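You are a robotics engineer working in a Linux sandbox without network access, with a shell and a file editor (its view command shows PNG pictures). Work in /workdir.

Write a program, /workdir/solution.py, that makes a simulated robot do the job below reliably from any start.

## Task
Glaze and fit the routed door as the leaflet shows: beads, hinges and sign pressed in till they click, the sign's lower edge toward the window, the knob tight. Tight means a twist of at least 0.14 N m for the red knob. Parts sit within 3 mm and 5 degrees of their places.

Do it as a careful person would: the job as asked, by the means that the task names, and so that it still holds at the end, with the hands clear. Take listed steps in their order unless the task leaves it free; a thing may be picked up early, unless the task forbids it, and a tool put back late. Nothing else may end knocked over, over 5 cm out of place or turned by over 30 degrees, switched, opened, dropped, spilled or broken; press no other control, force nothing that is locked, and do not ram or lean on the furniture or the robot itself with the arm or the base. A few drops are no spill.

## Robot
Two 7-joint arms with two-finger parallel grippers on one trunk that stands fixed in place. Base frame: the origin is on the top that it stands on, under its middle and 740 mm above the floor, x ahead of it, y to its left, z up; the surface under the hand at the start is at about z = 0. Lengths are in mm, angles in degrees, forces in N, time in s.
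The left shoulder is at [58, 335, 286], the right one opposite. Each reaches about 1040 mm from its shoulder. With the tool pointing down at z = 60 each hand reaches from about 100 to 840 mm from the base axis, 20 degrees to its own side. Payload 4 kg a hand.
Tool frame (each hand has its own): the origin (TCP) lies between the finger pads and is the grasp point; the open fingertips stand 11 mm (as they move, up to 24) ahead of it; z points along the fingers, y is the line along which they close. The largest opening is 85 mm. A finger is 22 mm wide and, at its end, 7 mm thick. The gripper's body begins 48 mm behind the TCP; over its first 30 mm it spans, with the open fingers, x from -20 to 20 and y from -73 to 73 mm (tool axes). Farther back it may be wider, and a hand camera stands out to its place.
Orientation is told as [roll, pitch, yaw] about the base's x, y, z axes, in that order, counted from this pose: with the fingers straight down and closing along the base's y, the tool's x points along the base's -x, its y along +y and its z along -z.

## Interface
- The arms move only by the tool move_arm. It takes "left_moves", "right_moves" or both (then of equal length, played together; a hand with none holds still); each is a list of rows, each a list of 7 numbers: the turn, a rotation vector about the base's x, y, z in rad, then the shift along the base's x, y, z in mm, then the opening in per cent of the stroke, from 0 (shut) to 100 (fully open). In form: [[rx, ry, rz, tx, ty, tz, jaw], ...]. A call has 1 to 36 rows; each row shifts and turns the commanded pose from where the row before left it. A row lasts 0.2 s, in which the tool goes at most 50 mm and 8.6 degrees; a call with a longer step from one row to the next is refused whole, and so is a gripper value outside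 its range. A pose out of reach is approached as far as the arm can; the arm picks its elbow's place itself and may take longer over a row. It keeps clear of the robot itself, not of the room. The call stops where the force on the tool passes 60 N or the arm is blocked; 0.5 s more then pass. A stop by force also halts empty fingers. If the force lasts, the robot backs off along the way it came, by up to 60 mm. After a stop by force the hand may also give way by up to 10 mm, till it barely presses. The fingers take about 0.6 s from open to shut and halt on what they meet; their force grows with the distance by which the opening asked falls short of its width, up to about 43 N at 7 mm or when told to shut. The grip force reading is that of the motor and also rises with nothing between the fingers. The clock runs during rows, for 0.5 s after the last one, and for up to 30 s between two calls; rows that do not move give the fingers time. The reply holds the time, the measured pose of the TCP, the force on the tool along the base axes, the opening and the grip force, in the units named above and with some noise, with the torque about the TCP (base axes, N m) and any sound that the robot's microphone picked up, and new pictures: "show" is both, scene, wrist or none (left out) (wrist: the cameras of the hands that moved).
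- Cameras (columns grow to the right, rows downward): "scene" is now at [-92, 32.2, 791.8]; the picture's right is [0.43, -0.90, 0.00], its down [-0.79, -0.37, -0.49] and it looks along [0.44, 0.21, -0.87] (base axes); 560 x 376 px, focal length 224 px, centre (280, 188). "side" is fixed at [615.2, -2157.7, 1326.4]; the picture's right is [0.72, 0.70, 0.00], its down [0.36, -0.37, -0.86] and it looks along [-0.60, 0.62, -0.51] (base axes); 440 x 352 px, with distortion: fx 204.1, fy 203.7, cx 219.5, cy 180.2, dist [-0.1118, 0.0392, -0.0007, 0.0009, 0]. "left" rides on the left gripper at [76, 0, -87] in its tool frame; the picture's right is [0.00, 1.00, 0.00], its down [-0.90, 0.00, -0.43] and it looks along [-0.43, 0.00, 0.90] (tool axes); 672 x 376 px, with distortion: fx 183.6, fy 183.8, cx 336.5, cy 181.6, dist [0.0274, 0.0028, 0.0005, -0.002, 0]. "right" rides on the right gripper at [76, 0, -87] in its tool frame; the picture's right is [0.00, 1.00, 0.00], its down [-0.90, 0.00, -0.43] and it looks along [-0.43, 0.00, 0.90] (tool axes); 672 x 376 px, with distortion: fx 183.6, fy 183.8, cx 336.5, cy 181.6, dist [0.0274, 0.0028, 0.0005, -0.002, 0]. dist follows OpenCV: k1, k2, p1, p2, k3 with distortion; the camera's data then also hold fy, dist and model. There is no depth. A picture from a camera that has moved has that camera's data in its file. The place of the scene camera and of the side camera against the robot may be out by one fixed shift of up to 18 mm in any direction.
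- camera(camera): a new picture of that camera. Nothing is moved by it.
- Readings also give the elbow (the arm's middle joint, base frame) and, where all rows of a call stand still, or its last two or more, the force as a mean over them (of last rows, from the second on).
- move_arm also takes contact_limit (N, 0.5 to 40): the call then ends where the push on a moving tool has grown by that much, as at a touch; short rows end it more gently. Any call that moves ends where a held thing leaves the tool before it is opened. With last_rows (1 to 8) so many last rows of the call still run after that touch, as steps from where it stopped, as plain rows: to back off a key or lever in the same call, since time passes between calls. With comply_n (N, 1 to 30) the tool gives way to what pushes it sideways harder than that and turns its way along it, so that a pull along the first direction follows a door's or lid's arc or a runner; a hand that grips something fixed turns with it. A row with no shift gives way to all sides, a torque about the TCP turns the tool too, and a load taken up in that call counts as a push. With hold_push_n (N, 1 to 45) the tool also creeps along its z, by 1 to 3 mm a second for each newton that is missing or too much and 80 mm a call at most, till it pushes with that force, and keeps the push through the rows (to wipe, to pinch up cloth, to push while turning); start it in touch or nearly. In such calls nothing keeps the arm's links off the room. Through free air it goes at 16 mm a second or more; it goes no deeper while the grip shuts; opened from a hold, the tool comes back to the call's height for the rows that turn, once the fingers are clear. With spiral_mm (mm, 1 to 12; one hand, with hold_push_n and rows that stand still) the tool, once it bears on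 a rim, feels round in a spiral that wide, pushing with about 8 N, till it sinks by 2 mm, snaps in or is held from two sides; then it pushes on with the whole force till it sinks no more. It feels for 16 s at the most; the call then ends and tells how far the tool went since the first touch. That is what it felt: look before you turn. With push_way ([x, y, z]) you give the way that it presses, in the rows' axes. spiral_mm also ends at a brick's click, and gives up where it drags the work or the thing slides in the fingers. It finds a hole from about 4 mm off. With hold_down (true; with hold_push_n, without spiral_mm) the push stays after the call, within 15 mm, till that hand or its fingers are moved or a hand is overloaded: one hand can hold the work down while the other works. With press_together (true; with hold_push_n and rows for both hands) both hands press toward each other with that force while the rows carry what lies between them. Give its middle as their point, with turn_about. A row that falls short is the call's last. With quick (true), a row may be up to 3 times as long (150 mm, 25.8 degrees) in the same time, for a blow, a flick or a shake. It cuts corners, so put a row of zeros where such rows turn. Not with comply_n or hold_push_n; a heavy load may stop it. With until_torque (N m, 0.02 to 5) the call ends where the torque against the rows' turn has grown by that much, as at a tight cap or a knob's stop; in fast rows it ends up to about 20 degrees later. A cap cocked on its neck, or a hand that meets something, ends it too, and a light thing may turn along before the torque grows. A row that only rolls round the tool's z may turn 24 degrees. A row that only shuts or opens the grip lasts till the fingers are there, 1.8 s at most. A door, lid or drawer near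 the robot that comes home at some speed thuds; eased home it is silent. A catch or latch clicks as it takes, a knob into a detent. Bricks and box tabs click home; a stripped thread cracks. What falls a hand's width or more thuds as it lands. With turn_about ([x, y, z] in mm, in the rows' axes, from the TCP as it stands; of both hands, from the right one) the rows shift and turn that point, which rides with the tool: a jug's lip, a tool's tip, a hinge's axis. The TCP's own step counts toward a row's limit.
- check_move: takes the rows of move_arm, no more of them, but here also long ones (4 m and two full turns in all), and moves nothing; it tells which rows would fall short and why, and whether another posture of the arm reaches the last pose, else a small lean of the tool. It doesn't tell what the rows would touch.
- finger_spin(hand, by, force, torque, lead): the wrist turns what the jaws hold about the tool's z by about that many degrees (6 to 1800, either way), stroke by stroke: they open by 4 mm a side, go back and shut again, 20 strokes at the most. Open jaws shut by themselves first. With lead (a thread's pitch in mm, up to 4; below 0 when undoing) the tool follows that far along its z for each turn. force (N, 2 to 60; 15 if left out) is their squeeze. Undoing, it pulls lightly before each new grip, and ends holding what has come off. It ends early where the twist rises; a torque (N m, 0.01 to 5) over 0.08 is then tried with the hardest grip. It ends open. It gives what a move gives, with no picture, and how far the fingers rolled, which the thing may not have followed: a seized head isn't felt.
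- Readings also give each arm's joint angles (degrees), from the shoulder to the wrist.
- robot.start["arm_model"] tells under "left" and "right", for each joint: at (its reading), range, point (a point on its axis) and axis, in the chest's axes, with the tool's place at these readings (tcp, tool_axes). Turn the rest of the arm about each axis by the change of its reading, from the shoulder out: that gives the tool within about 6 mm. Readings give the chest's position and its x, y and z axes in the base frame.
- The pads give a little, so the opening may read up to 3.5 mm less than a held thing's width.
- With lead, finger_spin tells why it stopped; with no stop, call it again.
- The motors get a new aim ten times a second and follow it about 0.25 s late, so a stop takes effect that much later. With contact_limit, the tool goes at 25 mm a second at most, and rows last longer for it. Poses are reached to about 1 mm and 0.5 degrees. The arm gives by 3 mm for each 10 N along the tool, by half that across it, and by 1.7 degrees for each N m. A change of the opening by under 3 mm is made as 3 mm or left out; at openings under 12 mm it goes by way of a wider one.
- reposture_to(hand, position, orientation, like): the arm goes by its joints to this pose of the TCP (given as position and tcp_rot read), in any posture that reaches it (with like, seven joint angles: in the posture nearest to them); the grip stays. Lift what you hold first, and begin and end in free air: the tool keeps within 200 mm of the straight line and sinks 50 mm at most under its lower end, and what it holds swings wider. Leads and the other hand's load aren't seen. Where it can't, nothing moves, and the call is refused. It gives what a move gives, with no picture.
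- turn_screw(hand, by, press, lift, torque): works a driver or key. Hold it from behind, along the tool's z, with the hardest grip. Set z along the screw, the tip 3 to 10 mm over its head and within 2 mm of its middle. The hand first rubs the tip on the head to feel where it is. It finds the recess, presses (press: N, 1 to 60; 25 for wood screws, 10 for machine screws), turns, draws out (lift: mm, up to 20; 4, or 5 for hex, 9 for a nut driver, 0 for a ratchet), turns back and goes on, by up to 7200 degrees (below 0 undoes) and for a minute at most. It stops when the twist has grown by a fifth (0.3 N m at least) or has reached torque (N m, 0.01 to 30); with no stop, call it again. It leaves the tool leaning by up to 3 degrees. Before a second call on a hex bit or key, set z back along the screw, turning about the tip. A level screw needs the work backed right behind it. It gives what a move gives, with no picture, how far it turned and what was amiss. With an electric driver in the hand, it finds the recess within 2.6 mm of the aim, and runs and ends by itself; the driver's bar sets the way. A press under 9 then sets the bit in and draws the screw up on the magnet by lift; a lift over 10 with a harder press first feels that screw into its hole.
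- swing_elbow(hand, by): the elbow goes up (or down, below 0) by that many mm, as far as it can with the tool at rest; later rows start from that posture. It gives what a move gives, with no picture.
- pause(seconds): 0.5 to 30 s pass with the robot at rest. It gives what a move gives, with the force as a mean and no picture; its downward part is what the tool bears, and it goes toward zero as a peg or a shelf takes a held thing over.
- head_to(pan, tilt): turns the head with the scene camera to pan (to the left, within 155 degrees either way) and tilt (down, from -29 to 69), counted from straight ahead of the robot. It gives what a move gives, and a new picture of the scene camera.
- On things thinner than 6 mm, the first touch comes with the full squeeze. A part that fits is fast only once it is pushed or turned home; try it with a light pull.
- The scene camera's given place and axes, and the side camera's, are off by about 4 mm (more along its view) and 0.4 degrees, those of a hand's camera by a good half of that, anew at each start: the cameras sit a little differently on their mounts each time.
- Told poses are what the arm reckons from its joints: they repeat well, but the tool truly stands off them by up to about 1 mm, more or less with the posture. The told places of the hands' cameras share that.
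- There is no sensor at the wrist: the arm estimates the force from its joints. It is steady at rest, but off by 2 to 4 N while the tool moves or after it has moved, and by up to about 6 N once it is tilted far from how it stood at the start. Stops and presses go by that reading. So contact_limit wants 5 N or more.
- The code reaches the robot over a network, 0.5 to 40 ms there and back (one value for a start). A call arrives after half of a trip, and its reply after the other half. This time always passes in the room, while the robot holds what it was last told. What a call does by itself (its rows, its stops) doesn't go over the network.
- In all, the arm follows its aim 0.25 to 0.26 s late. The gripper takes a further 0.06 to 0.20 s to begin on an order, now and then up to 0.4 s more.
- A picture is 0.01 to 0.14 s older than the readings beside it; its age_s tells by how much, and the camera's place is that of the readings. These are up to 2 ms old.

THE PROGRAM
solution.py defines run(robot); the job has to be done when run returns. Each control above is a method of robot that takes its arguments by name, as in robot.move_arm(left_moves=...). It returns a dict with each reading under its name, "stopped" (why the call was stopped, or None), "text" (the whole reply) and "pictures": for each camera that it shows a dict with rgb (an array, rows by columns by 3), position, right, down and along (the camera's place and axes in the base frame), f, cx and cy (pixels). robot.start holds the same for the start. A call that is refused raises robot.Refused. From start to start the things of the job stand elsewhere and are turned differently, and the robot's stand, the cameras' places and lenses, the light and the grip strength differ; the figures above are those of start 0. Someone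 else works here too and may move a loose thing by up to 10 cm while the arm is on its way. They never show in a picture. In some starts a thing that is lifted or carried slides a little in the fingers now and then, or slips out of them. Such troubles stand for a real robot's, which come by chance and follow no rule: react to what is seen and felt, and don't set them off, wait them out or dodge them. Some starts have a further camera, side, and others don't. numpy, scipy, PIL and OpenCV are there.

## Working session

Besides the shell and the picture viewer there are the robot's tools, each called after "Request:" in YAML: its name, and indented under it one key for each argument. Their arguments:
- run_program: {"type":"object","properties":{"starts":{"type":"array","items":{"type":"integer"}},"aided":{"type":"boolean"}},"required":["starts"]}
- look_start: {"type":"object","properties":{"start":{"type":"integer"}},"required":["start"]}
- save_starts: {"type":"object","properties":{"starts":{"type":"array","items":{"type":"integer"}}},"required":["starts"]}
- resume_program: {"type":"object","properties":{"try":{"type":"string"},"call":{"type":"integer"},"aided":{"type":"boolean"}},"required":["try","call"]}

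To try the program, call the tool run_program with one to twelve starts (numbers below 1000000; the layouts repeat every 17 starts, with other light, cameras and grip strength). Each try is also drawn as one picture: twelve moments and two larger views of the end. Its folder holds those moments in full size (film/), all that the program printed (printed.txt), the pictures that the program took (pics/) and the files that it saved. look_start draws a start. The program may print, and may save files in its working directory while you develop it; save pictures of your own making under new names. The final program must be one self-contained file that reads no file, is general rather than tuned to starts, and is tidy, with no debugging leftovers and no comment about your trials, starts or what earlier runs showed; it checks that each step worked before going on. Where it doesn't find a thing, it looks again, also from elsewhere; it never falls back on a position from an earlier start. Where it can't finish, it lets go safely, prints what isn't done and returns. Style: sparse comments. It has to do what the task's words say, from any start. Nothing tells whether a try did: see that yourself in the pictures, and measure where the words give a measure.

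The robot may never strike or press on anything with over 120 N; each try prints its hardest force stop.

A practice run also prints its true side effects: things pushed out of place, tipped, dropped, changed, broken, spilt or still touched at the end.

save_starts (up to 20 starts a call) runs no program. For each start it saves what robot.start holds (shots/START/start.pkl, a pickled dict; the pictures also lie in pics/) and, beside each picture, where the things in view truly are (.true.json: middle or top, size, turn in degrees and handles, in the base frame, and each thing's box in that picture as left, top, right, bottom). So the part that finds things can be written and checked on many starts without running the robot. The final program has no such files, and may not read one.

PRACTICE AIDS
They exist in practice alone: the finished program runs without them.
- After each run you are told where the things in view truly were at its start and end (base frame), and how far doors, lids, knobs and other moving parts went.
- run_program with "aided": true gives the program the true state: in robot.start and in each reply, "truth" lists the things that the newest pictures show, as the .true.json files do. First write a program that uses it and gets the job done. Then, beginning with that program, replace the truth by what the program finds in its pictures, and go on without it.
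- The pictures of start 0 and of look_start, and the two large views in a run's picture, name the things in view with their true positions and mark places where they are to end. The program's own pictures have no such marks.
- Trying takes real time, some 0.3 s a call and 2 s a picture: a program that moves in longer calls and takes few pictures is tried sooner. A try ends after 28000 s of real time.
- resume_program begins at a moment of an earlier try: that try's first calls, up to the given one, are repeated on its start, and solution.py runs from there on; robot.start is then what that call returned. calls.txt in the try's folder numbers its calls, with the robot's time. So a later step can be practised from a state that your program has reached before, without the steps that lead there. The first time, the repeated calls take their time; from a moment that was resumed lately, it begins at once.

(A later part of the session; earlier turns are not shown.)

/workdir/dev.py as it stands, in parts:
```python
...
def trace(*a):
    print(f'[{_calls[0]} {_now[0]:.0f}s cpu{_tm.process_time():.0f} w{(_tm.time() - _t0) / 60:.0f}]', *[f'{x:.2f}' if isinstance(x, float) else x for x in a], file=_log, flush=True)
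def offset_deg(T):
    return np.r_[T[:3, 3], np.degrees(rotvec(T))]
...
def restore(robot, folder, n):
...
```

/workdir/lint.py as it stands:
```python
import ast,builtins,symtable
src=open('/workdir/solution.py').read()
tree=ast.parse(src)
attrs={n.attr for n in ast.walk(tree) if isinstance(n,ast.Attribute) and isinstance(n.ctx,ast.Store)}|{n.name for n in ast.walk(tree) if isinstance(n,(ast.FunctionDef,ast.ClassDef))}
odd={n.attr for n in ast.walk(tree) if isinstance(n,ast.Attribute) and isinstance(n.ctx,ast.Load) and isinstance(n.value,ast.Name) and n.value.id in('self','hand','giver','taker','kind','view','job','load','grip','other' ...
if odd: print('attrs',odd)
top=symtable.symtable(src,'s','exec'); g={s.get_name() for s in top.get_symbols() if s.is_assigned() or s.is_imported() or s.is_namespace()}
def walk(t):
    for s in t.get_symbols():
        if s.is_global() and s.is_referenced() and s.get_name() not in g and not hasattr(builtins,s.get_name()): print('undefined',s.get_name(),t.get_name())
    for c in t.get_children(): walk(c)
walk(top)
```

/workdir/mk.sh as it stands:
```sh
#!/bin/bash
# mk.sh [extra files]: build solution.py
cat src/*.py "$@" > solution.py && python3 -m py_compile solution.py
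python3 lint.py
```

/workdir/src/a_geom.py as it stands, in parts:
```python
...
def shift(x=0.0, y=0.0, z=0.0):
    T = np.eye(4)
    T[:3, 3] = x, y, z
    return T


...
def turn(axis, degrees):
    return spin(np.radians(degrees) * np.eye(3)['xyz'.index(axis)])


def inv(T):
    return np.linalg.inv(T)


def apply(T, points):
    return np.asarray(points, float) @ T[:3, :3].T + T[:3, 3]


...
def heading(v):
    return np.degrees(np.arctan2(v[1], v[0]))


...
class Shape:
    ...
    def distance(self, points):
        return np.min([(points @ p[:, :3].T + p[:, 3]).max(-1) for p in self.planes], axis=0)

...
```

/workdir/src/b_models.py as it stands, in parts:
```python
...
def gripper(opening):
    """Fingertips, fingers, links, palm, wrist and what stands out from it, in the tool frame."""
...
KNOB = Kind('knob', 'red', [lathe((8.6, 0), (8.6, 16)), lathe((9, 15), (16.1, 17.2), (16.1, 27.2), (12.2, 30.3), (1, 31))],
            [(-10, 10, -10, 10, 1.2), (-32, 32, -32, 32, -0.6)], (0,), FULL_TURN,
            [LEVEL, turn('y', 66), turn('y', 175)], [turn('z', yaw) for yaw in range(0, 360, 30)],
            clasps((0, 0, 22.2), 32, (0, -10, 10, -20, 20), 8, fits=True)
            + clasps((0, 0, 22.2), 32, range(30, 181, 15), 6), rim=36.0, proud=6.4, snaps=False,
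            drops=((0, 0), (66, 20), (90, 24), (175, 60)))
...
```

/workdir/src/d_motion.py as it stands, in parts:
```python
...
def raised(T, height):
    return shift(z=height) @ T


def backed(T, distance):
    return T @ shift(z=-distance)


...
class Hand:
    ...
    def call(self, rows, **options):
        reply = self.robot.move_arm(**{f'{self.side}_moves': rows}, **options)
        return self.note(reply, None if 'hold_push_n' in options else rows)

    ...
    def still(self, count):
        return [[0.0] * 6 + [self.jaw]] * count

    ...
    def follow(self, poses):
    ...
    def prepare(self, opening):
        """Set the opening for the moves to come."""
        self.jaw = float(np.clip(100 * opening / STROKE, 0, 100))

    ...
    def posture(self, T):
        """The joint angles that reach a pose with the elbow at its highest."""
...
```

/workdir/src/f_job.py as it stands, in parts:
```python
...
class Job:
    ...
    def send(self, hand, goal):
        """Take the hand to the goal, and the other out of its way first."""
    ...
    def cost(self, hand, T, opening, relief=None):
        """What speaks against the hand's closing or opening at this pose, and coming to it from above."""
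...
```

View /workdir/v/a.png

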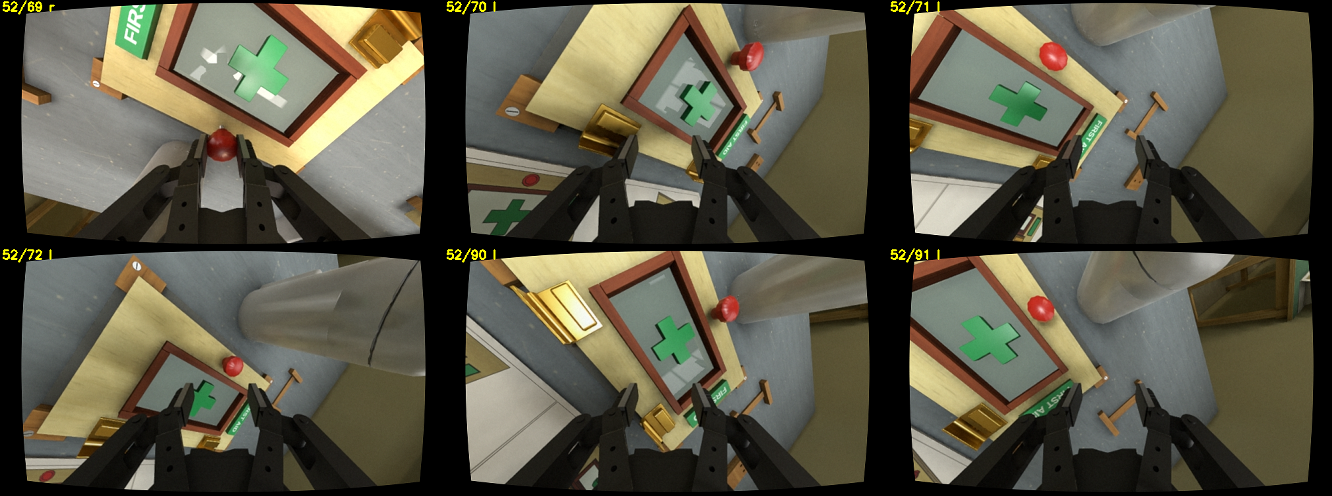

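View /workdir/runs/034_start52/film.png

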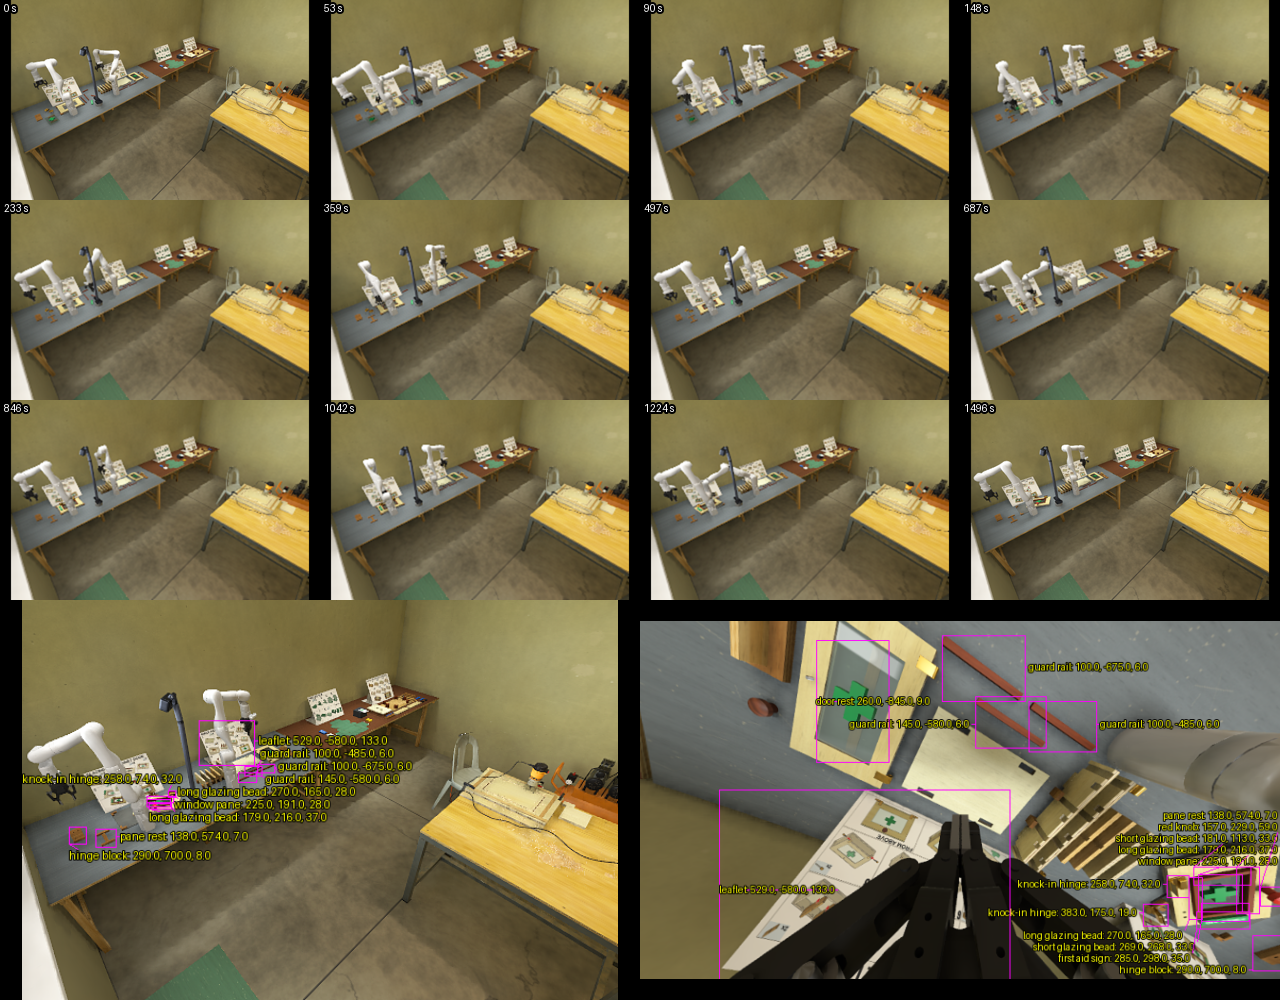

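```bash
cd /workdir && grep -a "STEP 0" runs/034_start52/trace.txt; cat > b1.py <<'E'
def run(robot):
    job, todo = restore(robot, '034_start52', 0)
    left, right = job.hands
    place = job.room.door @ todo[-1][1]; grip = KNOB.grips[0]
    def pose(yaw, tilt=0, up=1):
        return raised(place, up) @ shift(z=22.2) @ turn('z', yaw) @ shift(z=-22.2) @ grip.tool
    for yaw in range(0, 360, 10):
        T = pose(yaw)
        cloud = apply(T, gripper(44).cloud)
        trace(yaw, 'camera heading', round(heading(T[:2, 0])), 'gap', job.room.robot.distance(cloud).min(), 'cost', job.cost(right, T, 44), 'j7', right.posture(T)[6])
    best = min(range(0, 360, 10), key=lambda y: abs(right.posture(pose(y))[6] + 75))
    right.prepare(44); job.send(right, backed(pose(best), 30)); right.follow([pose(best)])
    trace('at', best, right.joints, 'left', left.pose[:3, 3], left.joints)
    for opening in (44, 32):
      right.prepare(opening)
      for sign in (1, -1):
        rows = right.rows([pose(best + sign * d) for d in range(5, 150, 5)], 4000, 360)
        trace(opening, sign, robot.check_move(right_moves=rows)['text'][:700])
    right.prepare(44)
    for d in (-10, -20, -30, -40, -50, -60, -70, -30, 0, 10, 20, 30, 40, 50, 60, 30, 0):
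        r = right.call(right.rows([pose(best + d)]) + right.still(2))
        trace('go', d, offset_deg(inv(pose(best + d)) @ right.pose), right.joints.round(), right.stopped, [l for l in r['text'].splitlines() if 'out of' in l])
E
./mk.sh dev.py b1.py
```

```text
[70 117s cpu4 w2] STEP 0 pane
```

```bash
cd /workdir && cat b1.py && cat mk.sh && wc -l src/*.py && cat dev.py
```

```text
def run(robot):
    job, todo = restore(robot, '034_start52', 0)
    left, right = job.hands
    place = job.room.door @ todo[-1][1]; grip = KNOB.grips[0]
    def pose(yaw, tilt=0, up=1):
        return raised(place, up) @ shift(z=22.2) @ turn('z', yaw) @ shift(z=-22.2) @ grip.tool
    for yaw in range(0, 360, 10):
        T = pose(yaw)
        cloud = apply(T, gripper(44).cloud)
        trace(yaw, 'camera heading', round(heading(T[:2, 0])), 'gap', job.room.robot.distance(cloud).min(), 'cost', job.cost(right, T, 44), 'j7', right.posture(T)[6])
    best = min(range(0, 360, 10), key=lambda y: abs(right.posture(pose(y))[6] + 75))
    right.prepare(44); job.send(right, backed(pose(best), 30)); right.follow([pose(best)])
    trace('at', best, right.joints, 'left', left.pose[:3, 3], left.joints)
    for opening in (44, 32):
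      right.prepare(opening)
      for sign in (1, -1):
        rows = right.rows([pose(best + sign * d) for d in range(5, 150, 5)], 4000, 360)
        trace(opening, sign, robot.check_move(right_moves=rows)['text'][:700])
    right.prepare(44)
    for d in (-10, -20, -30, -40, -50, -60, -70, -30, 0, 10, 20, 30, 40, 50, 60, 30, 0):
        r = right.call(right.rows([pose(best + d)]) + right.still(2))
        trace('go', d, offset_deg(inv(pose(best + d)) @ right.pose), right.joints.round(), right.stopped, [l for l in r['text'].splitlines() if 'out of' in l])
#!/bin/bash
# mk.sh [extra files]: build solution.py
cat src/*.py "$@" > solution.py && python3 -m py_compile solution.py
python3 lint.py
  154 src/a_geom.py
  188 src/b_models.py
  391 src/c_vision.py
  294 src/d_motion.py
  118 src/e_room.py
  689 src/f_job.py
 1834 total


import pickle as _pk, time as _tm
_count = [0]; _now = [0.0]
def _picture(self):
    reply = self.call(self.still(1), show='wrist')
    _count[0] += 1
    _pk.dump(dict(pic=reply['pictures'][self.side], side=self.side, tool=self.pose, opening=self.opening, truth=reply.get('truth'), mount=self.mount, gains=self.gains,
                  load=self.load and (self.load.kind.name, self.load.pose), door=_job[0].room and _job[0].room.door), open(f'v{_count[0]:03d}.pkl', 'wb'))
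    v = View(self, reply['pictures'][self.side], self.pose, self.opening); v.no = _count[0]
    return v
Hand.picture = _picture
np.set_printoptions(precision=2, suppress=True, linewidth=200)
_log = open('trace.txt', 'w'); _calls = [0]; _job = [None]
def trace(*a):
    print(f'[{_calls[0]} {_now[0]:.0f}s cpu{_tm.process_time():.0f} w{(_tm.time() - _t0) / 60:.0f}]', *[f'{x:.2f}' if isinstance(x, float) else x for x in a], file=_log, flush=True)
def offset_deg(T):
    return np.r_[T[:3, 3], np.degrees(rotvec(T))]
_note = Hand.note
_t0 = _tm.time(); _bad = [0]
def _note2(self, reply, rows=None):
    _now[0] = reply.get('time_s', 0); _calls[0] += 1
    for l in reply['text'].splitlines():
        if not l.startswith(('left_', 'right_', 'left joints', 'right joints', 'chest', 'head', 'time_s', 'stopped in row', 'stops so', 'fingers rolled', 'strokes', 'left hand out of', 'right hand out of', 'hardest press')): trace('   >>', l[:200])
    if _tm.time() - _t0 > 4500 or _bad[0] > 200: trace('GUARD'); raise SystemExit('dev guard')
    return _note(self, reply, rows)
Hand.note = _note2
_cf = Hand.can_follow
def _cf2(self, poses):
    self.checked = 'refused'; ok = _cf(self, poses); _calls[0] += 1
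    _bad[0] += not ok
    if _bad[0] > 200: trace('GUARD'); raise SystemExit('dev guard')
    if not ok: trace('   check', self.side, poses[-1][:3, 3], 'lean', lean(poses[-1]), self.checked[:300].replace('\n', ' | '))
    return ok
Hand.can_follow = _cf2
_init = Job.__init__
def _init2(self, robot):
    _job[0] = self; _init(self, robot); _calls[0] = 0
Job.__init__ = _init2
_cal = Job.calibrate
def _cal2(self, hand):
    _cal(self, hand); r = self.room
    trace('calibrated', hand.side, offset_deg(hand.mount), 'door', offset_deg(r.door), 'leaflets', [offset_deg(inv(r.door) @ T)[[0, 1, 5]] for T in r.leaflets], 'walls', [round(d - n @ r.door[:3, 3]) for n, d in r.walls])
Job.calibrate = _cal2
_fit = Job.fit
def _fit2(self, kind, target):
    n = len(self.room.parts); r = self.room
    _pk.dump(dict(start={k: v for k, v in _start[0].items() if k != 'pictures'}, time=_now[0], n=n, count=_count[0], door=r.door, leaflets=r.leaflets, walls=r.walls, tops=r.relief.tops, frame=r.chart.frame,
                  hands=[dict(mount=h.mount, gains=h.gains, jaw=h.jaw, parked=h.parked, aim=h.aim) for h in self.hands],
                  views=[(v.no, np.packbits(v.seen)) for v in self.views]), open(f'state{n}.pkl', 'wb'))
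    trace('STEP', n, kind.name)
    return _fit(self, kind, target)
Job.fit = _fit2
_start = [None]; _run = run
def run(robot):
    _start[0] = robot.start
    _run(robot); trace('END')
def restore(robot, folder, n):
    s = _pk.load(open(f'/workdir/runs/{folder}/state{n}.pkl', 'rb')); _start[0] = robot.start = {**s['start'], **robot.start}
    job = Job(robot); _count[0] = 500
    for h, d in zip(job.hands, s['hands']): h.__dict__.update(d)
    for no, seen in s['views']:
        r = _pk.load(open(f'/workdir/runs/{folder}/v{no:03d}.pkl', 'rb')); v = View(job.hands[r['side'] == 'right'], r['pic'], r['tool'], r['opening']); v.no = no
        v.seen = np.unpackbits(seen)[:v.seen.size].reshape(v.seen.shape) > 0; job.views.append(v)
    room = job.room = Room(s['frame'], job.views[:2], [h.shoulder for h in job.hands]); room.door, room.leaflets, room.walls = s['door'], s['leaflets'], s['walls']
    room.relief = Relief(room.chart, job.views[:2], job.views[:2], room.known()); room.relief.tops = s["tops"]; room.relief.halo = 30 - 5 * cv2.distanceTransform((s["tops"] < 60).astype(np.uint8), cv2.DIST_L2, 3).clip(0, 6)
    todo = [(kind, target) for kind, targets in STEPS for target in targets]; room.parts = todo[:n]; job.kind = todo[n][0]
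    for v in job.views: job.mark(v)
    return job, todo[n:]
_travel = Job.travel
def _travel2(self, hand, goal):
    _travel(self, hand, goal)
    if abs(hand.joints[2]) > 60: trace('   joints', hand.side, hand.pose[:3, 3].round(), hand.joints.round())
Job.travel = _travel2
```

```bash
cd /workdir && cat src/f_job.py
```

```text
# ---------------------------------------------------------------- the job

APPROACHES = [(0, 0, -1)] + [(turn('z', way) @ turn('y', tilt))[:3, 2] * -1
                             for tilt in (14, 28) for way in range(0, 360, 45)]
CLOSE_SPOTS = ((-5, -90), (-5, 90), (80, 0))
NUDGES = ((0, 0), (0.9, 0.5), (-0.9, -0.5), (1.8, -0.5), (-1.8, 0.5))
STRIDES = (120, 80, 45, 30)


def clearance(load, twin, grip):
    """The gap between the hand that holds a load and the one that comes to take it."""
    taker = load.pose @ twin @ grip.tool
    return min(shape(load.grip.width + 12).gap(shape(grip.width + 16), taker) for shape in (gripper, fingers))


@functools.lru_cache(None)
def berths(room, hand):
    """Poses at which a hand can wait, each led by its cost."""
    side, options = np.sign(hand.shoulder[1]), []
    for way, twist, (out, z) in itertools.product(range(-75, 80, 15), range(60, 301, 30),
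                                                  ((1, 190), (1, 300), (480, 330))):
        place = hand.shoulder + spread(out * turn('z', side * way)[:3, 0] + (0, 0, z + WRIST - hand.shoulder[2]))
        T = tool_pose((*place[:2], z), side * way - twist)
        if (risk := room.risk([(gripper(STROKE), T)])) < np.inf:
            options.append((abs(way - 60) / 8 - z / 100 + out / 60 + risk, T))
    return options


def crowding(T, other, *busy):
    """The cost of waiting at a pose while the other arm reaches out to a point, or goes from one to the next."""
    arm = np.linspace([other.shoulder, busy[0]], busy[-1], 12).reshape(-1, 1, 3)
    ends = apply(T, [(0, 0, 0), np.multiply(CAMERA, 0.7)])
    return max(0, 320 - np.linalg.norm((arm - ends)[..., :2], axis=-1).min()) / 6


class Job:
    def __init__(self, robot):
        self.hands = left, right = Hand(robot, 'left'), Hand(robot, 'right')
        left.other, right.other = right, left
        self.room, self.views, self.seating_costs = None, [], {}
        self.kind = None    # of the part in work
        self.lead = None    # where it was last known to be
        self.doubted = 0    # where it last seemed to have gone from; if it is found there again, the light deceived
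        self.misses = 0     # how often it has lain in its place without catching

    # ------------------------------------------------------------ getting about

    def routes(self, hand, goal, others):
        """Paths over everything to the goal, clear of these solids, the best first; a load goes as low as can be."""
        leans = max(lean(hand.pose), lean(goal)) > 20

        def route(level, bow):
            A, B = hand.above(hand.pose, level), hand.above(goal, level)
            way = hand.swing(A, B) if bow is None else hand.sweep(A, B, -bow * self.room.door[:3, 0])
            return [A] + [hand.above(T, level) for T in way] + [goal]

        def risk(level, bow):
            path = route(level, bow)
            worst = max(0, 45 - min(map(hand.slack, path))) / 3
            if leans and np.abs(np.diff([hand.posture(T) for T in path], axis=0)).max() > 90:
                worst += 30
            for T in path[1:-1]:
                solids = hand.solids(T)
                worst = max(worst, self.room.risk(solids))
                if worst == np.inf or hand.behind(T) or any(a.gap(b, inv(A) @ B) < 12 for a, A in solids
                                                            for b, B in others if apart(A, B)[0] < 350):
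                    return np.inf
            return worst

        levels = (58, 80, 105, 150, 220, 290)[1 if not hand.load else 0 if hand.load.sure else 3:]
        options = [(level / 12 + abs(bow) / 25 + 2 * leans, level, bow)
                   for level in levels for bow in (0, 70, 140, -90)]
        options += [(level / 12 + 3 * (not leans), level, None) for level in levels]
        return (route(level, bow) for _, level, bow in ranked(options, risk))

    def travel(self, hand, goal):
        hand.unwind()
        for path in itertools.islice(self.routes(hand, goal, hand.other.solids(hand.other.pose)), 4):
            if hand.can_follow(path):
                hand.parked = False
                return hand.journey(path)
        raise NoWay(f'the {hand.side} hand found no way')

    def park(self, hand, busy, suits=None):
        """Take the hand aside, away from the points where the other is to work."""
        options = [(cost + abs(hand.winding(T) - hand.wound()) / 60 + crowding(T, hand.other, *busy), T)
                   for cost, T in berths(self.room, hand)]
        places = (T for _, T in itertools.islice(ranked(options, lambda T: self.room.risk(hand.solids(T))), 30))
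        for T in itertools.islice(filter(suits, places) if suits else places, 6):
            if hand.parked and not suits and crowding(T, hand.other, *busy) > crowding(hand.pose, hand.other, *busy) - 5:
                return
            with contextlib.suppress(NoWay):
                self.travel(hand, T)
                hand.parked = True
                return
        raise NoWay(f'the {hand.side} hand found no place to wait')

    def hindrance(self, hand, busy):
        """The cost of a hand's working at a point from which the other can't get well away."""
        return min((crowding(T, hand, busy) for _, T in berths(self.room, hand.other)), default=0)

    def send(self, hand, goal):
        """Take the hand to the goal, and the other out of its way first."""
        def passable(others):
            return any(self.routes(hand, goal, others))

        other, busy = hand.other, (hand.pose[:3, 3], goal[:3, 3])
        hand.unwind()
        if not passable([]):
            raise NoWay(f'the {hand.side} hand found no way')
        if not other.parked or crowding(other.pose, hand, *busy) > 12:
            try:
                self.park(other, busy)
            except NoWay:
                self.park(hand, [other.pose[:3, 3]])
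                self.park(other, busy[1:])
        if not passable(other.solids(other.pose)):
            self.park(other, busy, lambda T: passable(other.solids(T)))
        self.travel(hand, goal)

    # ------------------------------------------------------------ looking

    def look(self, hand):
        view = hand.picture()
        view.hide(gripper(round(hand.other.opening)), hand.other.pose, 3)
        if self.room:
            self.mark(view)
        return view

    def mark(self, view):
        for T in self.room.leaflets:
            view.hide(LEAFLET, T, 4)
        for kind, place in self.room.parts:
            if kind is HINGE or self.kind is not HINGE:     # brass is told well from the parts that it may lie on
                view.hide(kind.shape, self.room.door @ place, 2)
        view.masks['brass'] = brass_mask(view.masks, grown(view.drawn(DOOR, self.room.door), 2))

    def outlooks(self, point, spots, distance, hands, shun):
        """Hands and poses whose camera stands at these spots over the point, the best first."""
        options, hindrance = [], {hand: self.hindrance(hand, point) for hand in hands}
        for hand, approach, yaw, scale in itertools.product(hands, APPROACHES, range(0, 360, 20), (1, 0.65)):
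            base = tool_pose(point, yaw, approach)
            poses = [base @ shift(*(np.array([scale * x, scale * y, -distance]) - CAMERA)) for x, y in spots]
            cost = (lean(base) / 5 + 14 * (1 - scale) + abs(hand.winding(poses[0]) - hand.wound()) / 120
                    + np.linalg.norm((point - hand.shoulder)[:2]) / 120 + hand.parked + sum(map(hand.strain, poses))
                    + np.ptp([hand.winding(T) for T in poses]) / 60 + hindrance[hand]
                    + sum(max(0, 90 - apart(base, T)[1]) / 4 for T in shun))
            options.append((cost, hand, poses))
        return ranked(options, lambda hand, poses: sum(self.room.risk(hand.solids(T)) for T in poses))

    def inspect(self, point, spots=CLOSE_SPOTS, distance=205, hands=None, shun=()):
        for _, hand, poses in itertools.islice(self.outlooks(point, spots, distance, hands or self.hands, shun), 10):
            try:
                views = []
                for T in poses:
                    self.send(hand, T)
                    views.append(self.look(hand))
                self.views += views
                return views
            except NoWay:
                pass
        raise NoWay('found no place to look from')

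    def begin(self):
        """Find the door and the furniture, and fit each hand's camera to the door."""
        door = None
        for yaw in (0, 70, -70, 180):
            for hand in self.hands:
                high = placed(hand.pose, (*hand.pose[:2, 3], 340))
                arm = spread(hand.arm(tool_pose((min(high[0, 3], 300), *high[1:3, 3]), yaw)))
                goal = tool_pose(hand.shoulder + arm - (0, 0, WRIST), yaw)
                with contextlib.suppress(NoWay):
                    if hand.can_follow(path := [high] + hand.sweep(high, goal)):
                        hand.journey(path)
                self.views.append(self.look(hand))
            if (door := find_door(self.views)) is not None:
                break
        else:
            raise Trouble('the door was not found')
        self.room = Room(door, self.views, [hand.shoulder for hand in self.hands])
        for view in self.views:
            self.mark(view)
        for hand in self.hands[::-1]:
            self.calibrate(hand)
        self.room.relief = Relief(self.room.chart, self.views, self.views, self.room.known())

    def calibrate(self, hand):
        views = []
        for spots in (((20, -100), (20, 100)), ((-10, 40),), ((40, -40),), ((20, -100), (20, 100))):
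            views += self.inspect(apply(self.room.door, (0, 0, FACE)), spots, 185, [hand], [v.tool for v in views[1:]])
            if len(views) >= 4:
                door, misfit = fitted(door_edges, self.room.door, views, firmness((5, 5, 0.05), (0.01, 0.01, 3)),
                                      (8, 4, 2, 1.5, 1.5), calibrate=hand)
                if misfit < 0.5:
                    self.room.door = door
                    return
        raise Trouble(f'the {hand.side} camera could not be fitted to the door')

    def forget(self, kind, T):
        """Blank a place in the pictures so far: what they show there is no longer true."""
        for view in self.views:
            view.hide(kind.shape, T, 5)

    def survey(self, point):
        self.views = self.views[-9:]
        with contextlib.suppress(NoWay):
            self.inspect(point, ((30, 0),), 380)

    def locate(self, kind):
        """Find a loose part; gives its pose and the close views of it."""
        lead, self.lead, tried = self.lead, None, []
        if lead is not None:
            for _ in range(2):
                if found := self.examine(kind, np.r_[lead[:2, 3], 12], tried, [lead]):
                    return found
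            self.survey(lead[:3, 3])
        chart = Chart(self.room.door, *WORK_AREA, 3.5)
        sweeps = [(x, y) for y in (0, -330, 380) for x in (-180, 120)]
        for sweep in range(2 * len(sweeps)):
            spots = chart.matches(self.views, kind.colour, (9, 22, 34), kind.pattern, kind.yaws, 0.3, 30)
            spots.sort(key=lambda spot: apart(spot[1], self.room.door)[0] / 4000 - spot[0])
            for spot in [T for score, T in spots[:2] if score > 0.6 - 0.03 * sweep]:
                if found := self.examine(kind, spot[:3, 3], tried):
                    return found
                for view in self.views:
                    view.masks[kind.colour][grown(view.drawn(kind.shape, spot), 3)] = 0
            self.survey(apply(self.room.door, (*sweeps[sweep % len(sweeps)], 0)))
        raise Trouble(f'no {kind.name} was found')

    def examine(self, kind, point, tried, expected=()):
        """Look closely at a place, from a side not yet tried; gives the part there and the views of it, or None."""
        try:
            views = self.inspect(point, shun=[T for place, T in tried if np.linalg.norm(place - point) < 60])
            tried.append((point, views[-1].tool))
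            part = recognised(kind, views, point, expected)
            if part is not None and np.linalg.norm((part[:3, 3] - point)[:2]) > 45 and self.room.holds(part):
                views = self.inspect(point := apply(part, kind.middle))
                part = recognised(kind, views, point, [part])
        except NoWay:
            return None
        return (part, views) if part is not None and self.room.holds(part) else None

    def recheck(self, hand):
        """Look at the load, which may have slid in the fingers; gives the view without it."""
        view = self.look(hand)
        kind, grip, pose, _ = hand.load
        held = view.tool @ pose
        seen = refitted(kind, held, [view], firmness((0.02, 0.02, 4), 0.02, inv(pose)), (8, 5, 3, 2, 1.5))
        before, after = likeness(kind, held, [view]), likeness(kind, seen, [view])
        trace('in hand', view.no, (inv(view.tool) @ seen)[:3, 3] - pose[:3, 3], 'like', before, after)
        if kind not in BEADS and after > before + 0.03 and apart(held, seen)[0] < 9:
            held = seen
        hand.load = Load(kind, grip, inv(view.tool) @ held)
        if likeness(kind, held, [view]) < (0.72 if kind in BEADS else 0.5):
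            hand.load = hand.load._replace(sure=False)
            raise Trouble(f'the {kind.name} has shifted in the fingers')
        if kind is SIGN:
            trace('legibility', legibility(held, [view]), legibility(held @ turn('z', 180), [view]))
        if kind is SIGN and legibility(held @ turn('z', 180), [view]) > max(0, legibility(held, [view])) + 0.15:
            hand.load = Load(kind, grip, hand.load.pose @ turn('z', 180))
            raise Trouble('the sign was the wrong way round')
        view.hide(kind.shape, held, 3)
        return view

    def refit_door(self, view):
        for kind, place in self.room.parts:
            view.hide(kind.shape, self.room.door @ place, 2)
        door, misfit = fitted(door_edges, self.room.door, [view], firmness((2, 2, 0.3), (0.03, 0.03, 1)), (3, 2, 1.5))
        trace('door', offset_deg(inv(self.room.door) @ door)[[0, 1, 5]], misfit)
        if misfit < 0.5:
            self.room.door = shift(*door[:2, 3]) @ turn('z', heading(door[:2, 0]))

    # ------------------------------------------------------------ planning

    def cost(self, hand, T, opening, relief=None):
        """What speaks against the hand's closing or opening at this pose, and coming to it from above."""
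        cost = hand.strain(T) + (hand.strain(backed(T, 45)) + hand.strain(raised(T, 60))) / 2
        if cost < np.inf:
            cost += self.room.squeeze(opening, T)
        if cost < np.inf:
            cost += self.room.risk([(gripper(opening), S) for S in (T, raised(backed(T, 45), 35))], relief)
        return cost

    def seatings(self, hand, load, target):
        """Ways for the hand to bring its load straight to the target."""
        options = []
        for twin in load.kind.twins * load.grip.fits:
            T = self.room.door @ target @ inv(load.pose @ twin)
< truncated lines 289-397 >
... that can't be gripped where it lies to a better place, under the fingertips."""
        def prospect(move):
            way = [shift(*move * t) @ part for t in (0.5, 1)]
            if min(kind.body.gap(DOOR, inv(T) @ self.room.door) for T in way) < 2:
                return np.inf
            return (self.room.risk([(kind.body, T) for T in way], relief)
                    + least(self.picks(kind, way[-1], relief, target)))

        moves = [(far / 10, far * turn('z', way)[:3, 0]) for way in range(0, 360, 45) for far in (35, 70)]
        top = shift(*kind.summit(part))
        tips = [(abs(pitch) / 7 + hand.parked, hand,
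                 top @ turn('z', yaw) @ turn('y', pitch) @ shift(-PAD * np.sign(pitch), 0, tip_reach(0)) @ DOWN)
                for hand in self.hands for yaw in range(0, 360, 15) for pitch in (0, -12, 12, -24, 24)]
        for _, move in itertools.islice(ranked(moves, prospect), 3):
            options = ranked(tips, lambda hand, T: sum(self.cost(hand, S, 0, relief) for S in (T, shift(*move) @ T)))
            for cost, hand, T in itertools.islice(options, 4):
                trace('drag', hand.side, move, cost, lean(T), yaw_of(T))
                with contextlib.suppress(NoWay):
                    hand.open_to(0)
                    self.send(hand, backed(T, 45))
                    self.forget(kind, part)
                    self.lead = shift(*move) @ part
                    if hand.feel(raised(T, 8), raised(T, -6)) and abs((hand.pose - T)[2, 3]) < 3:
                        hand.feel(raised(hand.aim, -1.5), force=15)
                        hand.feel(shift(*move) @ hand.aim, force=15)
                    return hand.back_off()

    def grasp(self, hand, kind, part, grip, views, tie):
        """From just before the part: look, go in gently and shut the fingers."""
        seen = refitted(kind, part, views, tie)
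        trace('pregrasp', views[-1].no, offset_deg(inv(part @ grip.tool) @ seen @ grip.tool), 'like', likeness(kind, part, views), likeness(kind, seen, views))
        if likeness(kind, part, views) < 0.5 or likeness(kind, seen, views) < 0.68:
            seen, doubted, self.doubted = part, self.doubted, apply(part, kind.middle)
            if np.linalg.norm(doubted - self.doubted) > 3 or likeness(kind, part, views) < 0.35:
                raise Trouble(f'the {kind.name} has moved')
        goal = seen @ grip.tool
        hand.follow([backed(goal, 32)])
        hand.feel(goal)
        off = (inv(hand.pose) @ goal)[:3, 3]
        if np.linalg.norm(off) > 2.5:
            trace('met', off)
            hand.snags.append(goal)
            hand.back_off()
            raise Trouble(f'a finger met something beside the {kind.name}')
        opening = hand.opening
        hand.open_to(0)
        trace('shut', hand.opening, 'off', off)
        if not -4.5 < hand.opening - grip.width < 2.5:
            hand.open_to(max(hand.opening + 6, opening))
            hand.back_off()
            raise Trouble(f'the grip on the {kind.name} failed')
        hand.load = Load(kind, grip, shift(off[0], 0, off[2]) @ inv(grip.tool))

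    def hand_over(self, giver, X, twin, grip):
        def agreement(T):
            return sum(likeness(kind, T, [view]) for view in views)

        taker, kind = giver.other, giver.load.kind
        trace('handover', X[:3, 3], 'offset', grip.offset, 'pitch', lean(grip.tool))
        self.send(giver, X @ inv(giver.load.pose))
        taker.prepare(grip.width + 16)
        self.travel(taker, backed(X @ twin @ grip.tool, 60) @ shift(x=-45))
        views = [self.look(taker), self.look(giver)]
        tie = firmness((3, 0.5, 4), (0.2, 5, 0.3), inv(giver.load.pose))
        pads = shift(z=tip_reach(giver.load.grip.width) - 4)
        swings = [giver.pose @ pads @ turn('y', swing) @ inv(pads) @ giver.load.pose for swing in range(-72, 73, 8)]
        swings = sorted(swings, key=agreement)[-3:]
        part = max((refitted(kind, T, views, tie, (8, 5, 3, 2)) for T in swings), key=agreement)
        trace('swung', views[0].no, offset_deg(inv(giver.pose @ pads) @ part @ inv(giver.load.pose) @ pads), 'like', [round(likeness(kind, part, [v]), 2) for v in views])
        giver.load = giver.load._replace(pose=inv(giver.pose) @ part, sure=likeness(kind, part, views) > 0.7)
        if not giver.load.sure or clearance(giver.load, twin, grip) < 3 or taker.strain(part @ twin @ grip.tool) > 20:
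            raise Trouble(f'the {kind.name} has swung in the fingers')
        taker.follow([backed(part @ twin @ grip.tool, 45)])
        try:
            self.grasp(taker, kind, part @ twin, grip, [views[0], self.look(taker)],
                       firmness((2, 0.5, 2), (0.2, 2, 0.3), inv(part @ twin) @ giver.pose))
        except Trouble:
            giver.load = giver.load and giver.load._replace(sure=False)
            taker.back_off(30)
            raise
        giver.release(12)
        giver.back_off(60)

    def set_down(self, hand, T):
        trace('set down')
        self.send(hand, raised(T, 20 if hand.load.sure else 90))
        hand.feel(raised(T, -8))
        self.lead = hand.pose @ hand.load.pose
        hand.release(10)
        hand.back_off()

    def seat(self, hand, twin, target):
        """Put the load into its place and make it fast."""
        kind = hand.load.kind
        lift = kind.rim + 9 - kind.foot(target)

        def holding(offset):
            return self.room.door @ target @ offset @ inv(hand.load.pose @ twin)

        self.send(hand, holding(shift(z=lift)))
        self.lead, hand.clicked = self.room.door @ target, False
        try:
            if not (self.lead_in if kind in BEADS else self.drop_in)(hand, holding, lift):
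                hand.load = hand.load._replace(sure=False)
                raise Trouble(f'the {kind.name} did not go in')
            trace('  end', offset_deg(inv(self.room.door @ target) @ hand.pose @ hand.load.pose @ twin))
            hand.release()
        except Slipped:
            if not hand.clicked:
                raise
        hand.back_off()
        return hand.clicked or self.secure(kind, target)

    def drop_in(self, hand, holding, lift):
        """Let the load straight down, and feel round for its place where it catches on the rim."""
        kind = hand.load.kind

        def height():
            trace('  at', offset_deg(inv(holding(LEVEL)) @ hand.pose), hand.stopped[:40])
            return (hand.pose - holding(LEVEL))[2, 3]

        def driven(slack, *forces):
            return hand.clicked or height() < kind.proud + slack and (not kind.snaps or hand.press(*forces))

        for n, (x, y) in enumerate(NUDGES):
            self.refit_door(self.recheck(hand))
            slack = 3.5 + n * kind.snaps
            hand.feel(holding(shift(x, y, lift)), holding(shift(x, y, -9)))
            if driven(slack, 28):
                return True
            hand.grope()
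            if driven(slack, 28, 40) or height() < 1:
                return True
            hand.follow([holding(shift(x, y, lift))])
        return False

    def lead_in(self, hand, holding, lift):
        """Set one end of a bead in and against its wall, lay it level, slide it to the side and press."""
        self.refit_door(self.recheck(hand))
        kind, home = hand.load.kind, holding(LEVEL)
        half, dip = kind.shape.corners[:, 0].max(), 5.5 if kind is LONG_BEAD else 8.5
        along, inward = ((holding(shift(*way)) - home)[:3, 3] for way in np.eye(3)[:2])
        low = lift - 9 - dip

        def slanted(end, z):
            heel = shift(end * half, 0, dip - 8.5)
            slant = turn('y', end * np.degrees((dip + 10) / 2 / half))
            return holding(shift(-5 * end, 2.5, z) @ heel @ slant @ inv(heel))

        end = min((1, -1), key=lambda end: 3 * slanted(end, 0)[2, 3] + min(hand.strain(slanted(end, lift)), 99))
        hand.follow([slanted(end, lift)])
        hand.feel(slanted(end, low))
        trace('  in', end, offset_deg(inv(slanted(end, low)) @ hand.pose), hand.stopped[:40])
        if not hand.feel(shift(*17 * end * along) @ hand.aim, step=1.5, force=8):
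            return False
        x = (hand.pose - slanted(end, 0))[:3, 3] @ along - 5 * end
        trace('  wall', x, hand.stopped[:40])
        hand.follow([holding(shift(x + 0.4 * end, 2.5, low))])
        hand.feel(raised(hand.aim, -lift), step=1.5)
        trace('  down', (hand.pose - home)[:3, 3] @ np.c_[along, inward, (0, 0, 1)], hand.stopped[:40])
        for force in (28, 38):
            if not hand.clicked:
                hand.follow([raised(hand.aim, 1.2)])
                hand.feel(shift(*-7 * inward) @ hand.aim, step=1.0, force=force / 2.5)
                trace('  side', (hand.pose - home)[:3, 3] @ np.c_[along, inward, (0, 0, 1)], hand.stopped[:40])
                hand.press(force)
        return True

    def secure(self, kind, target):
        """Drive home a part that lies in its place, and feel whether it is down."""
        place = self.room.door @ target
        if kind is KNOB:
            self.tighten(place)
        options = [(grip.cost + 3 * hand.parked + abs(hand.winding(T) - hand.wound()) / 100, hand, T)
                   for hand, twin, grip in itertools.product(self.hands, kind.twins, kind.touches)
                   if lean(T := place @ twin @ grip.tool) < 30]
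        for _, hand, T in itertools.islice(ranked(options, lambda hand, T: self.cost(hand, T, 0)), 6):
            with contextlib.suppress(NoWay):
                self.send(hand, raised(T, 45))
                hand.open_to(0)
                hand.clicked = False
                hand.follow([raised(T, 20)])
                hand.feel(raised(T, -8))
                trace('touch', hand.pose[2, 3] - T[2, 3])
                if kind.snaps and hand.stopped and hand.pose[2, 3] - T[2, 3] < kind.proud + 1:
                    hand.press(30, 40)
                height = hand.pose[2, 3] - T[2, 3]
                trace('secure', kind.name, height, hand.clicked)
                hand.back_off()
                return hand.clicked if kind.snaps else abs(height) < 2
        raise Trouble(f'the fitted {kind.name} could not be reached')

    def tighten(self, place):
        """Screw the knob on, stroke by stroke, till it twice withstands the twist."""
        grip, options = KNOB.grips[0], []
        opening = grip.width + 12
        for hand, yaw, stride in itertools.product(self.hands, range(0, 360, 10), STRIDES[min(self.misses, 3):]):
            stroke = [raised(place, 1) @ turn('z', yaw - roll) @ grip.tool
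                      for roll in (0, -20, stride / 3, stride * 2 / 3, stride + 20)]
            if hand.winding(stroke[1]) < hand.winding(stroke[-1]):
                options.append((1200 / stride + 3 * hand.parked + abs(hand.winding(stroke[0]) - hand.wound()) / 100,
                                hand, stride, stroke))
        strokes = ranked(options, lambda hand, _, stroke: sum(self.cost(hand, T, opening) for T in stroke))
        for _, hand, stride, (start, *_) in itertools.islice(strokes, 6):
            hand.prepare(opening)
            with contextlib.suppress(NoWay):
                self.send(hand, backed(start, 30))
                break
        else:
            raise Trouble('the knob could not be reached on its stud')
        stops, amiss = 0, hand.feel(start) and apart(hand.pose, start)[0] > 3
        for _ in range(3600 // stride):
            if stops == 2 or amiss:
                break
            hand.finger_spin(stride)
            trace('spin', stride, hand.stopped, offset_deg(inv(start) @ hand.pose), hand.joints[6])
            stops = stops + 1 if 'torque asked' in hand.stopped else 0
            amiss = hand.stopped and not stops
            hand.follow(hand.sweep(hand.pose, start))
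        hand.back_off()
        if stops < 2:
            raise Trouble('the knob could not be tightened')

    def take_a_way(self, ways):
        for _, act in itertools.islice(ways, 10):
            with contextlib.suppress(NoWay):
                return act()
        raise NoWay('found no way on with the part in hand')

    def advance(self, kind, target):
        """Take the next step with a part; True when it is fitted."""
        for hand in self.hands:
            if hand.load:
                return self.take_a_way(self.ways_on(hand, hand.load, target))
        part, views = self.locate(kind)
        trace('found', kind.name, part[:3, 3], offset_deg(part)[3:], 'like', likeness(kind, part, views), [v.no for v in views], grain(part, views) if kind in BEADS else '')
        if in_place := kind.lies_at(part, place := self.room.door @ target):
            self.lead, self.misses = part, self.misses + 1
            if (done := self.secure(kind, target)) or kind is KNOB:
                return done
            if kind in BEADS:       # it catches only the right way up, and its grain may mislead
                upright = part[2, 2] > 0 and self.misses % 2
                part = place @ shift(y=(inv(place) @ part)[1, 3]) @ ROLLS[0 if upright else 3]
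        hand = self.fetch(kind, part, views, target)
        if in_place and kind.snaps and hand.feel(raised(hand.aim, 8), step=1.0):
            hand.release()
            hand.back_off()
            return True
        self.lead = None
        return False

    def fit(self, kind, target):
        self.kind, self.lead, self.seating_costs, self.misses, troubles = kind, None, {}, 0, 0
        for _ in range(30):
            try:
                if self.advance(kind, target):
                    return self.room.parts.append((kind, target))
            except Trouble as trouble:
                trace('TROUBLE', trouble)
                if isinstance(trouble, Slipped):
                    self.lead = trouble.place
                if (troubles := troubles + 1) > 11:
                    raise
        raise Trouble(f'the {kind.name} would not stay in its place')

    def finish(self):
        """Lay down whatever is still held, and take the hands away."""
        for hand in self.hands:
            with contextlib.suppress(Trouble):
                if hand.load:
                    self.take_a_way(self.set_downs(hand, hand.load))
            with contextlib.suppress(Trouble):
                if hand.load:
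                    hand.feel(placed(hand.pose, (*hand.pose[:2, 3], 0)))
                    hand.release()
                    hand.back_off()
        for hand in self.hands * bool(self.room):
            with contextlib.suppress(Trouble):
                self.park(hand, [self.room.door[:3, 3]])


def run(robot):
    job = Job(robot)
    todo = [(kind, target) for kind, targets in STEPS for target in targets]
    try:
        job.begin()
        while todo:
            job.fit(*todo[0])
            del todo[0]
    except (Trouble, robot.Refused) as trouble:
        print(f'Stopped: {trouble}. Not done: {", ".join(kind.name for kind, _ in todo)}.')
    with contextlib.suppress(robot.Refused):
        job.finish()
```

Request:
resume_program:
  try: "034_start52"
  call: 70

```text
start 52: the program ran to its end; ended at 151 s after 30 calls; force stops 0; side effects: none; picture: runs/035_start52/film.png
truly, at the start (base frame, mm): window pane middle [115.0, 583.0, 22.0], turned 6.0 degrees; long glazing bead middle [246.0, 120.0, 9.0], turned 2.0 degrees; long glazing bead middle [289.0, 61.0, 9.0], turned -2.0 degrees; short glazing bead middle [470.0, 0.0, 6.0], turned -171.0 degrees; short glazing bead middle [245.0, -38.0, 6.0], turned -59.0 degrees; first aid sign middle [112.0, 52.0, 6.0], turned -109.0 degrees; knock-in hinge middle [298.0, 547.0, 13.0], turned -106.0 degrees; knock-in hinge middle [376.0, 580.0, 13.0], turned 125.0 degrees; red knob middle [375.0, -137.0, 16.0], turned 95.0 degrees; leaflet middle [529.0, -580.0, 133.0], turned -90.0 degrees; leaflet middle [501.0, 288.0, 133.0], turned -90.0 degrees; hinge side middle [260.0, -335.0, 47.0], turned 180.0 degrees; grooved shelf middle [260.0, -298.0, 42.0], turned -90.0 degrees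; plain side middle [260.0, -386.0, 41.0], turned 180.0 degrees; grooved shelf middle [260.0, -254.0, 42.0], turned -90.0 degrees; end board middle [260.0, -210.0, 46.0], turned -90.0 degrees
truly, at the end (base frame, mm): window pane middle [115.0, 583.0, 22.0], turned 6.0 degrees; long glazing bead middle [246.0, 120.0, 9.0], turned 2.0 degrees; long glazing bead middle [289.0, 61.0, 9.0], turned -2.0 degrees; first aid sign middle [112.0, 52.0, 6.0], turned -109.0 degrees; knock-in hinge middle [298.0, 547.0, 13.0], turned -106.0 degrees; knock-in hinge middle [376.0, 580.0, 13.0], turned 125.0 degrees; routed door frame middle [250.0, 310.0, 21.0], turned -90.0 degrees; pane rest middle [138.0, 574.0, 7.0], turned 0.0 degrees; hinge block middle [290.0, 700.0, 8.0], turned -90.0 degrees; leaflet middle [501.0, 288.0, 133.0], turned -90.0 degrees
```

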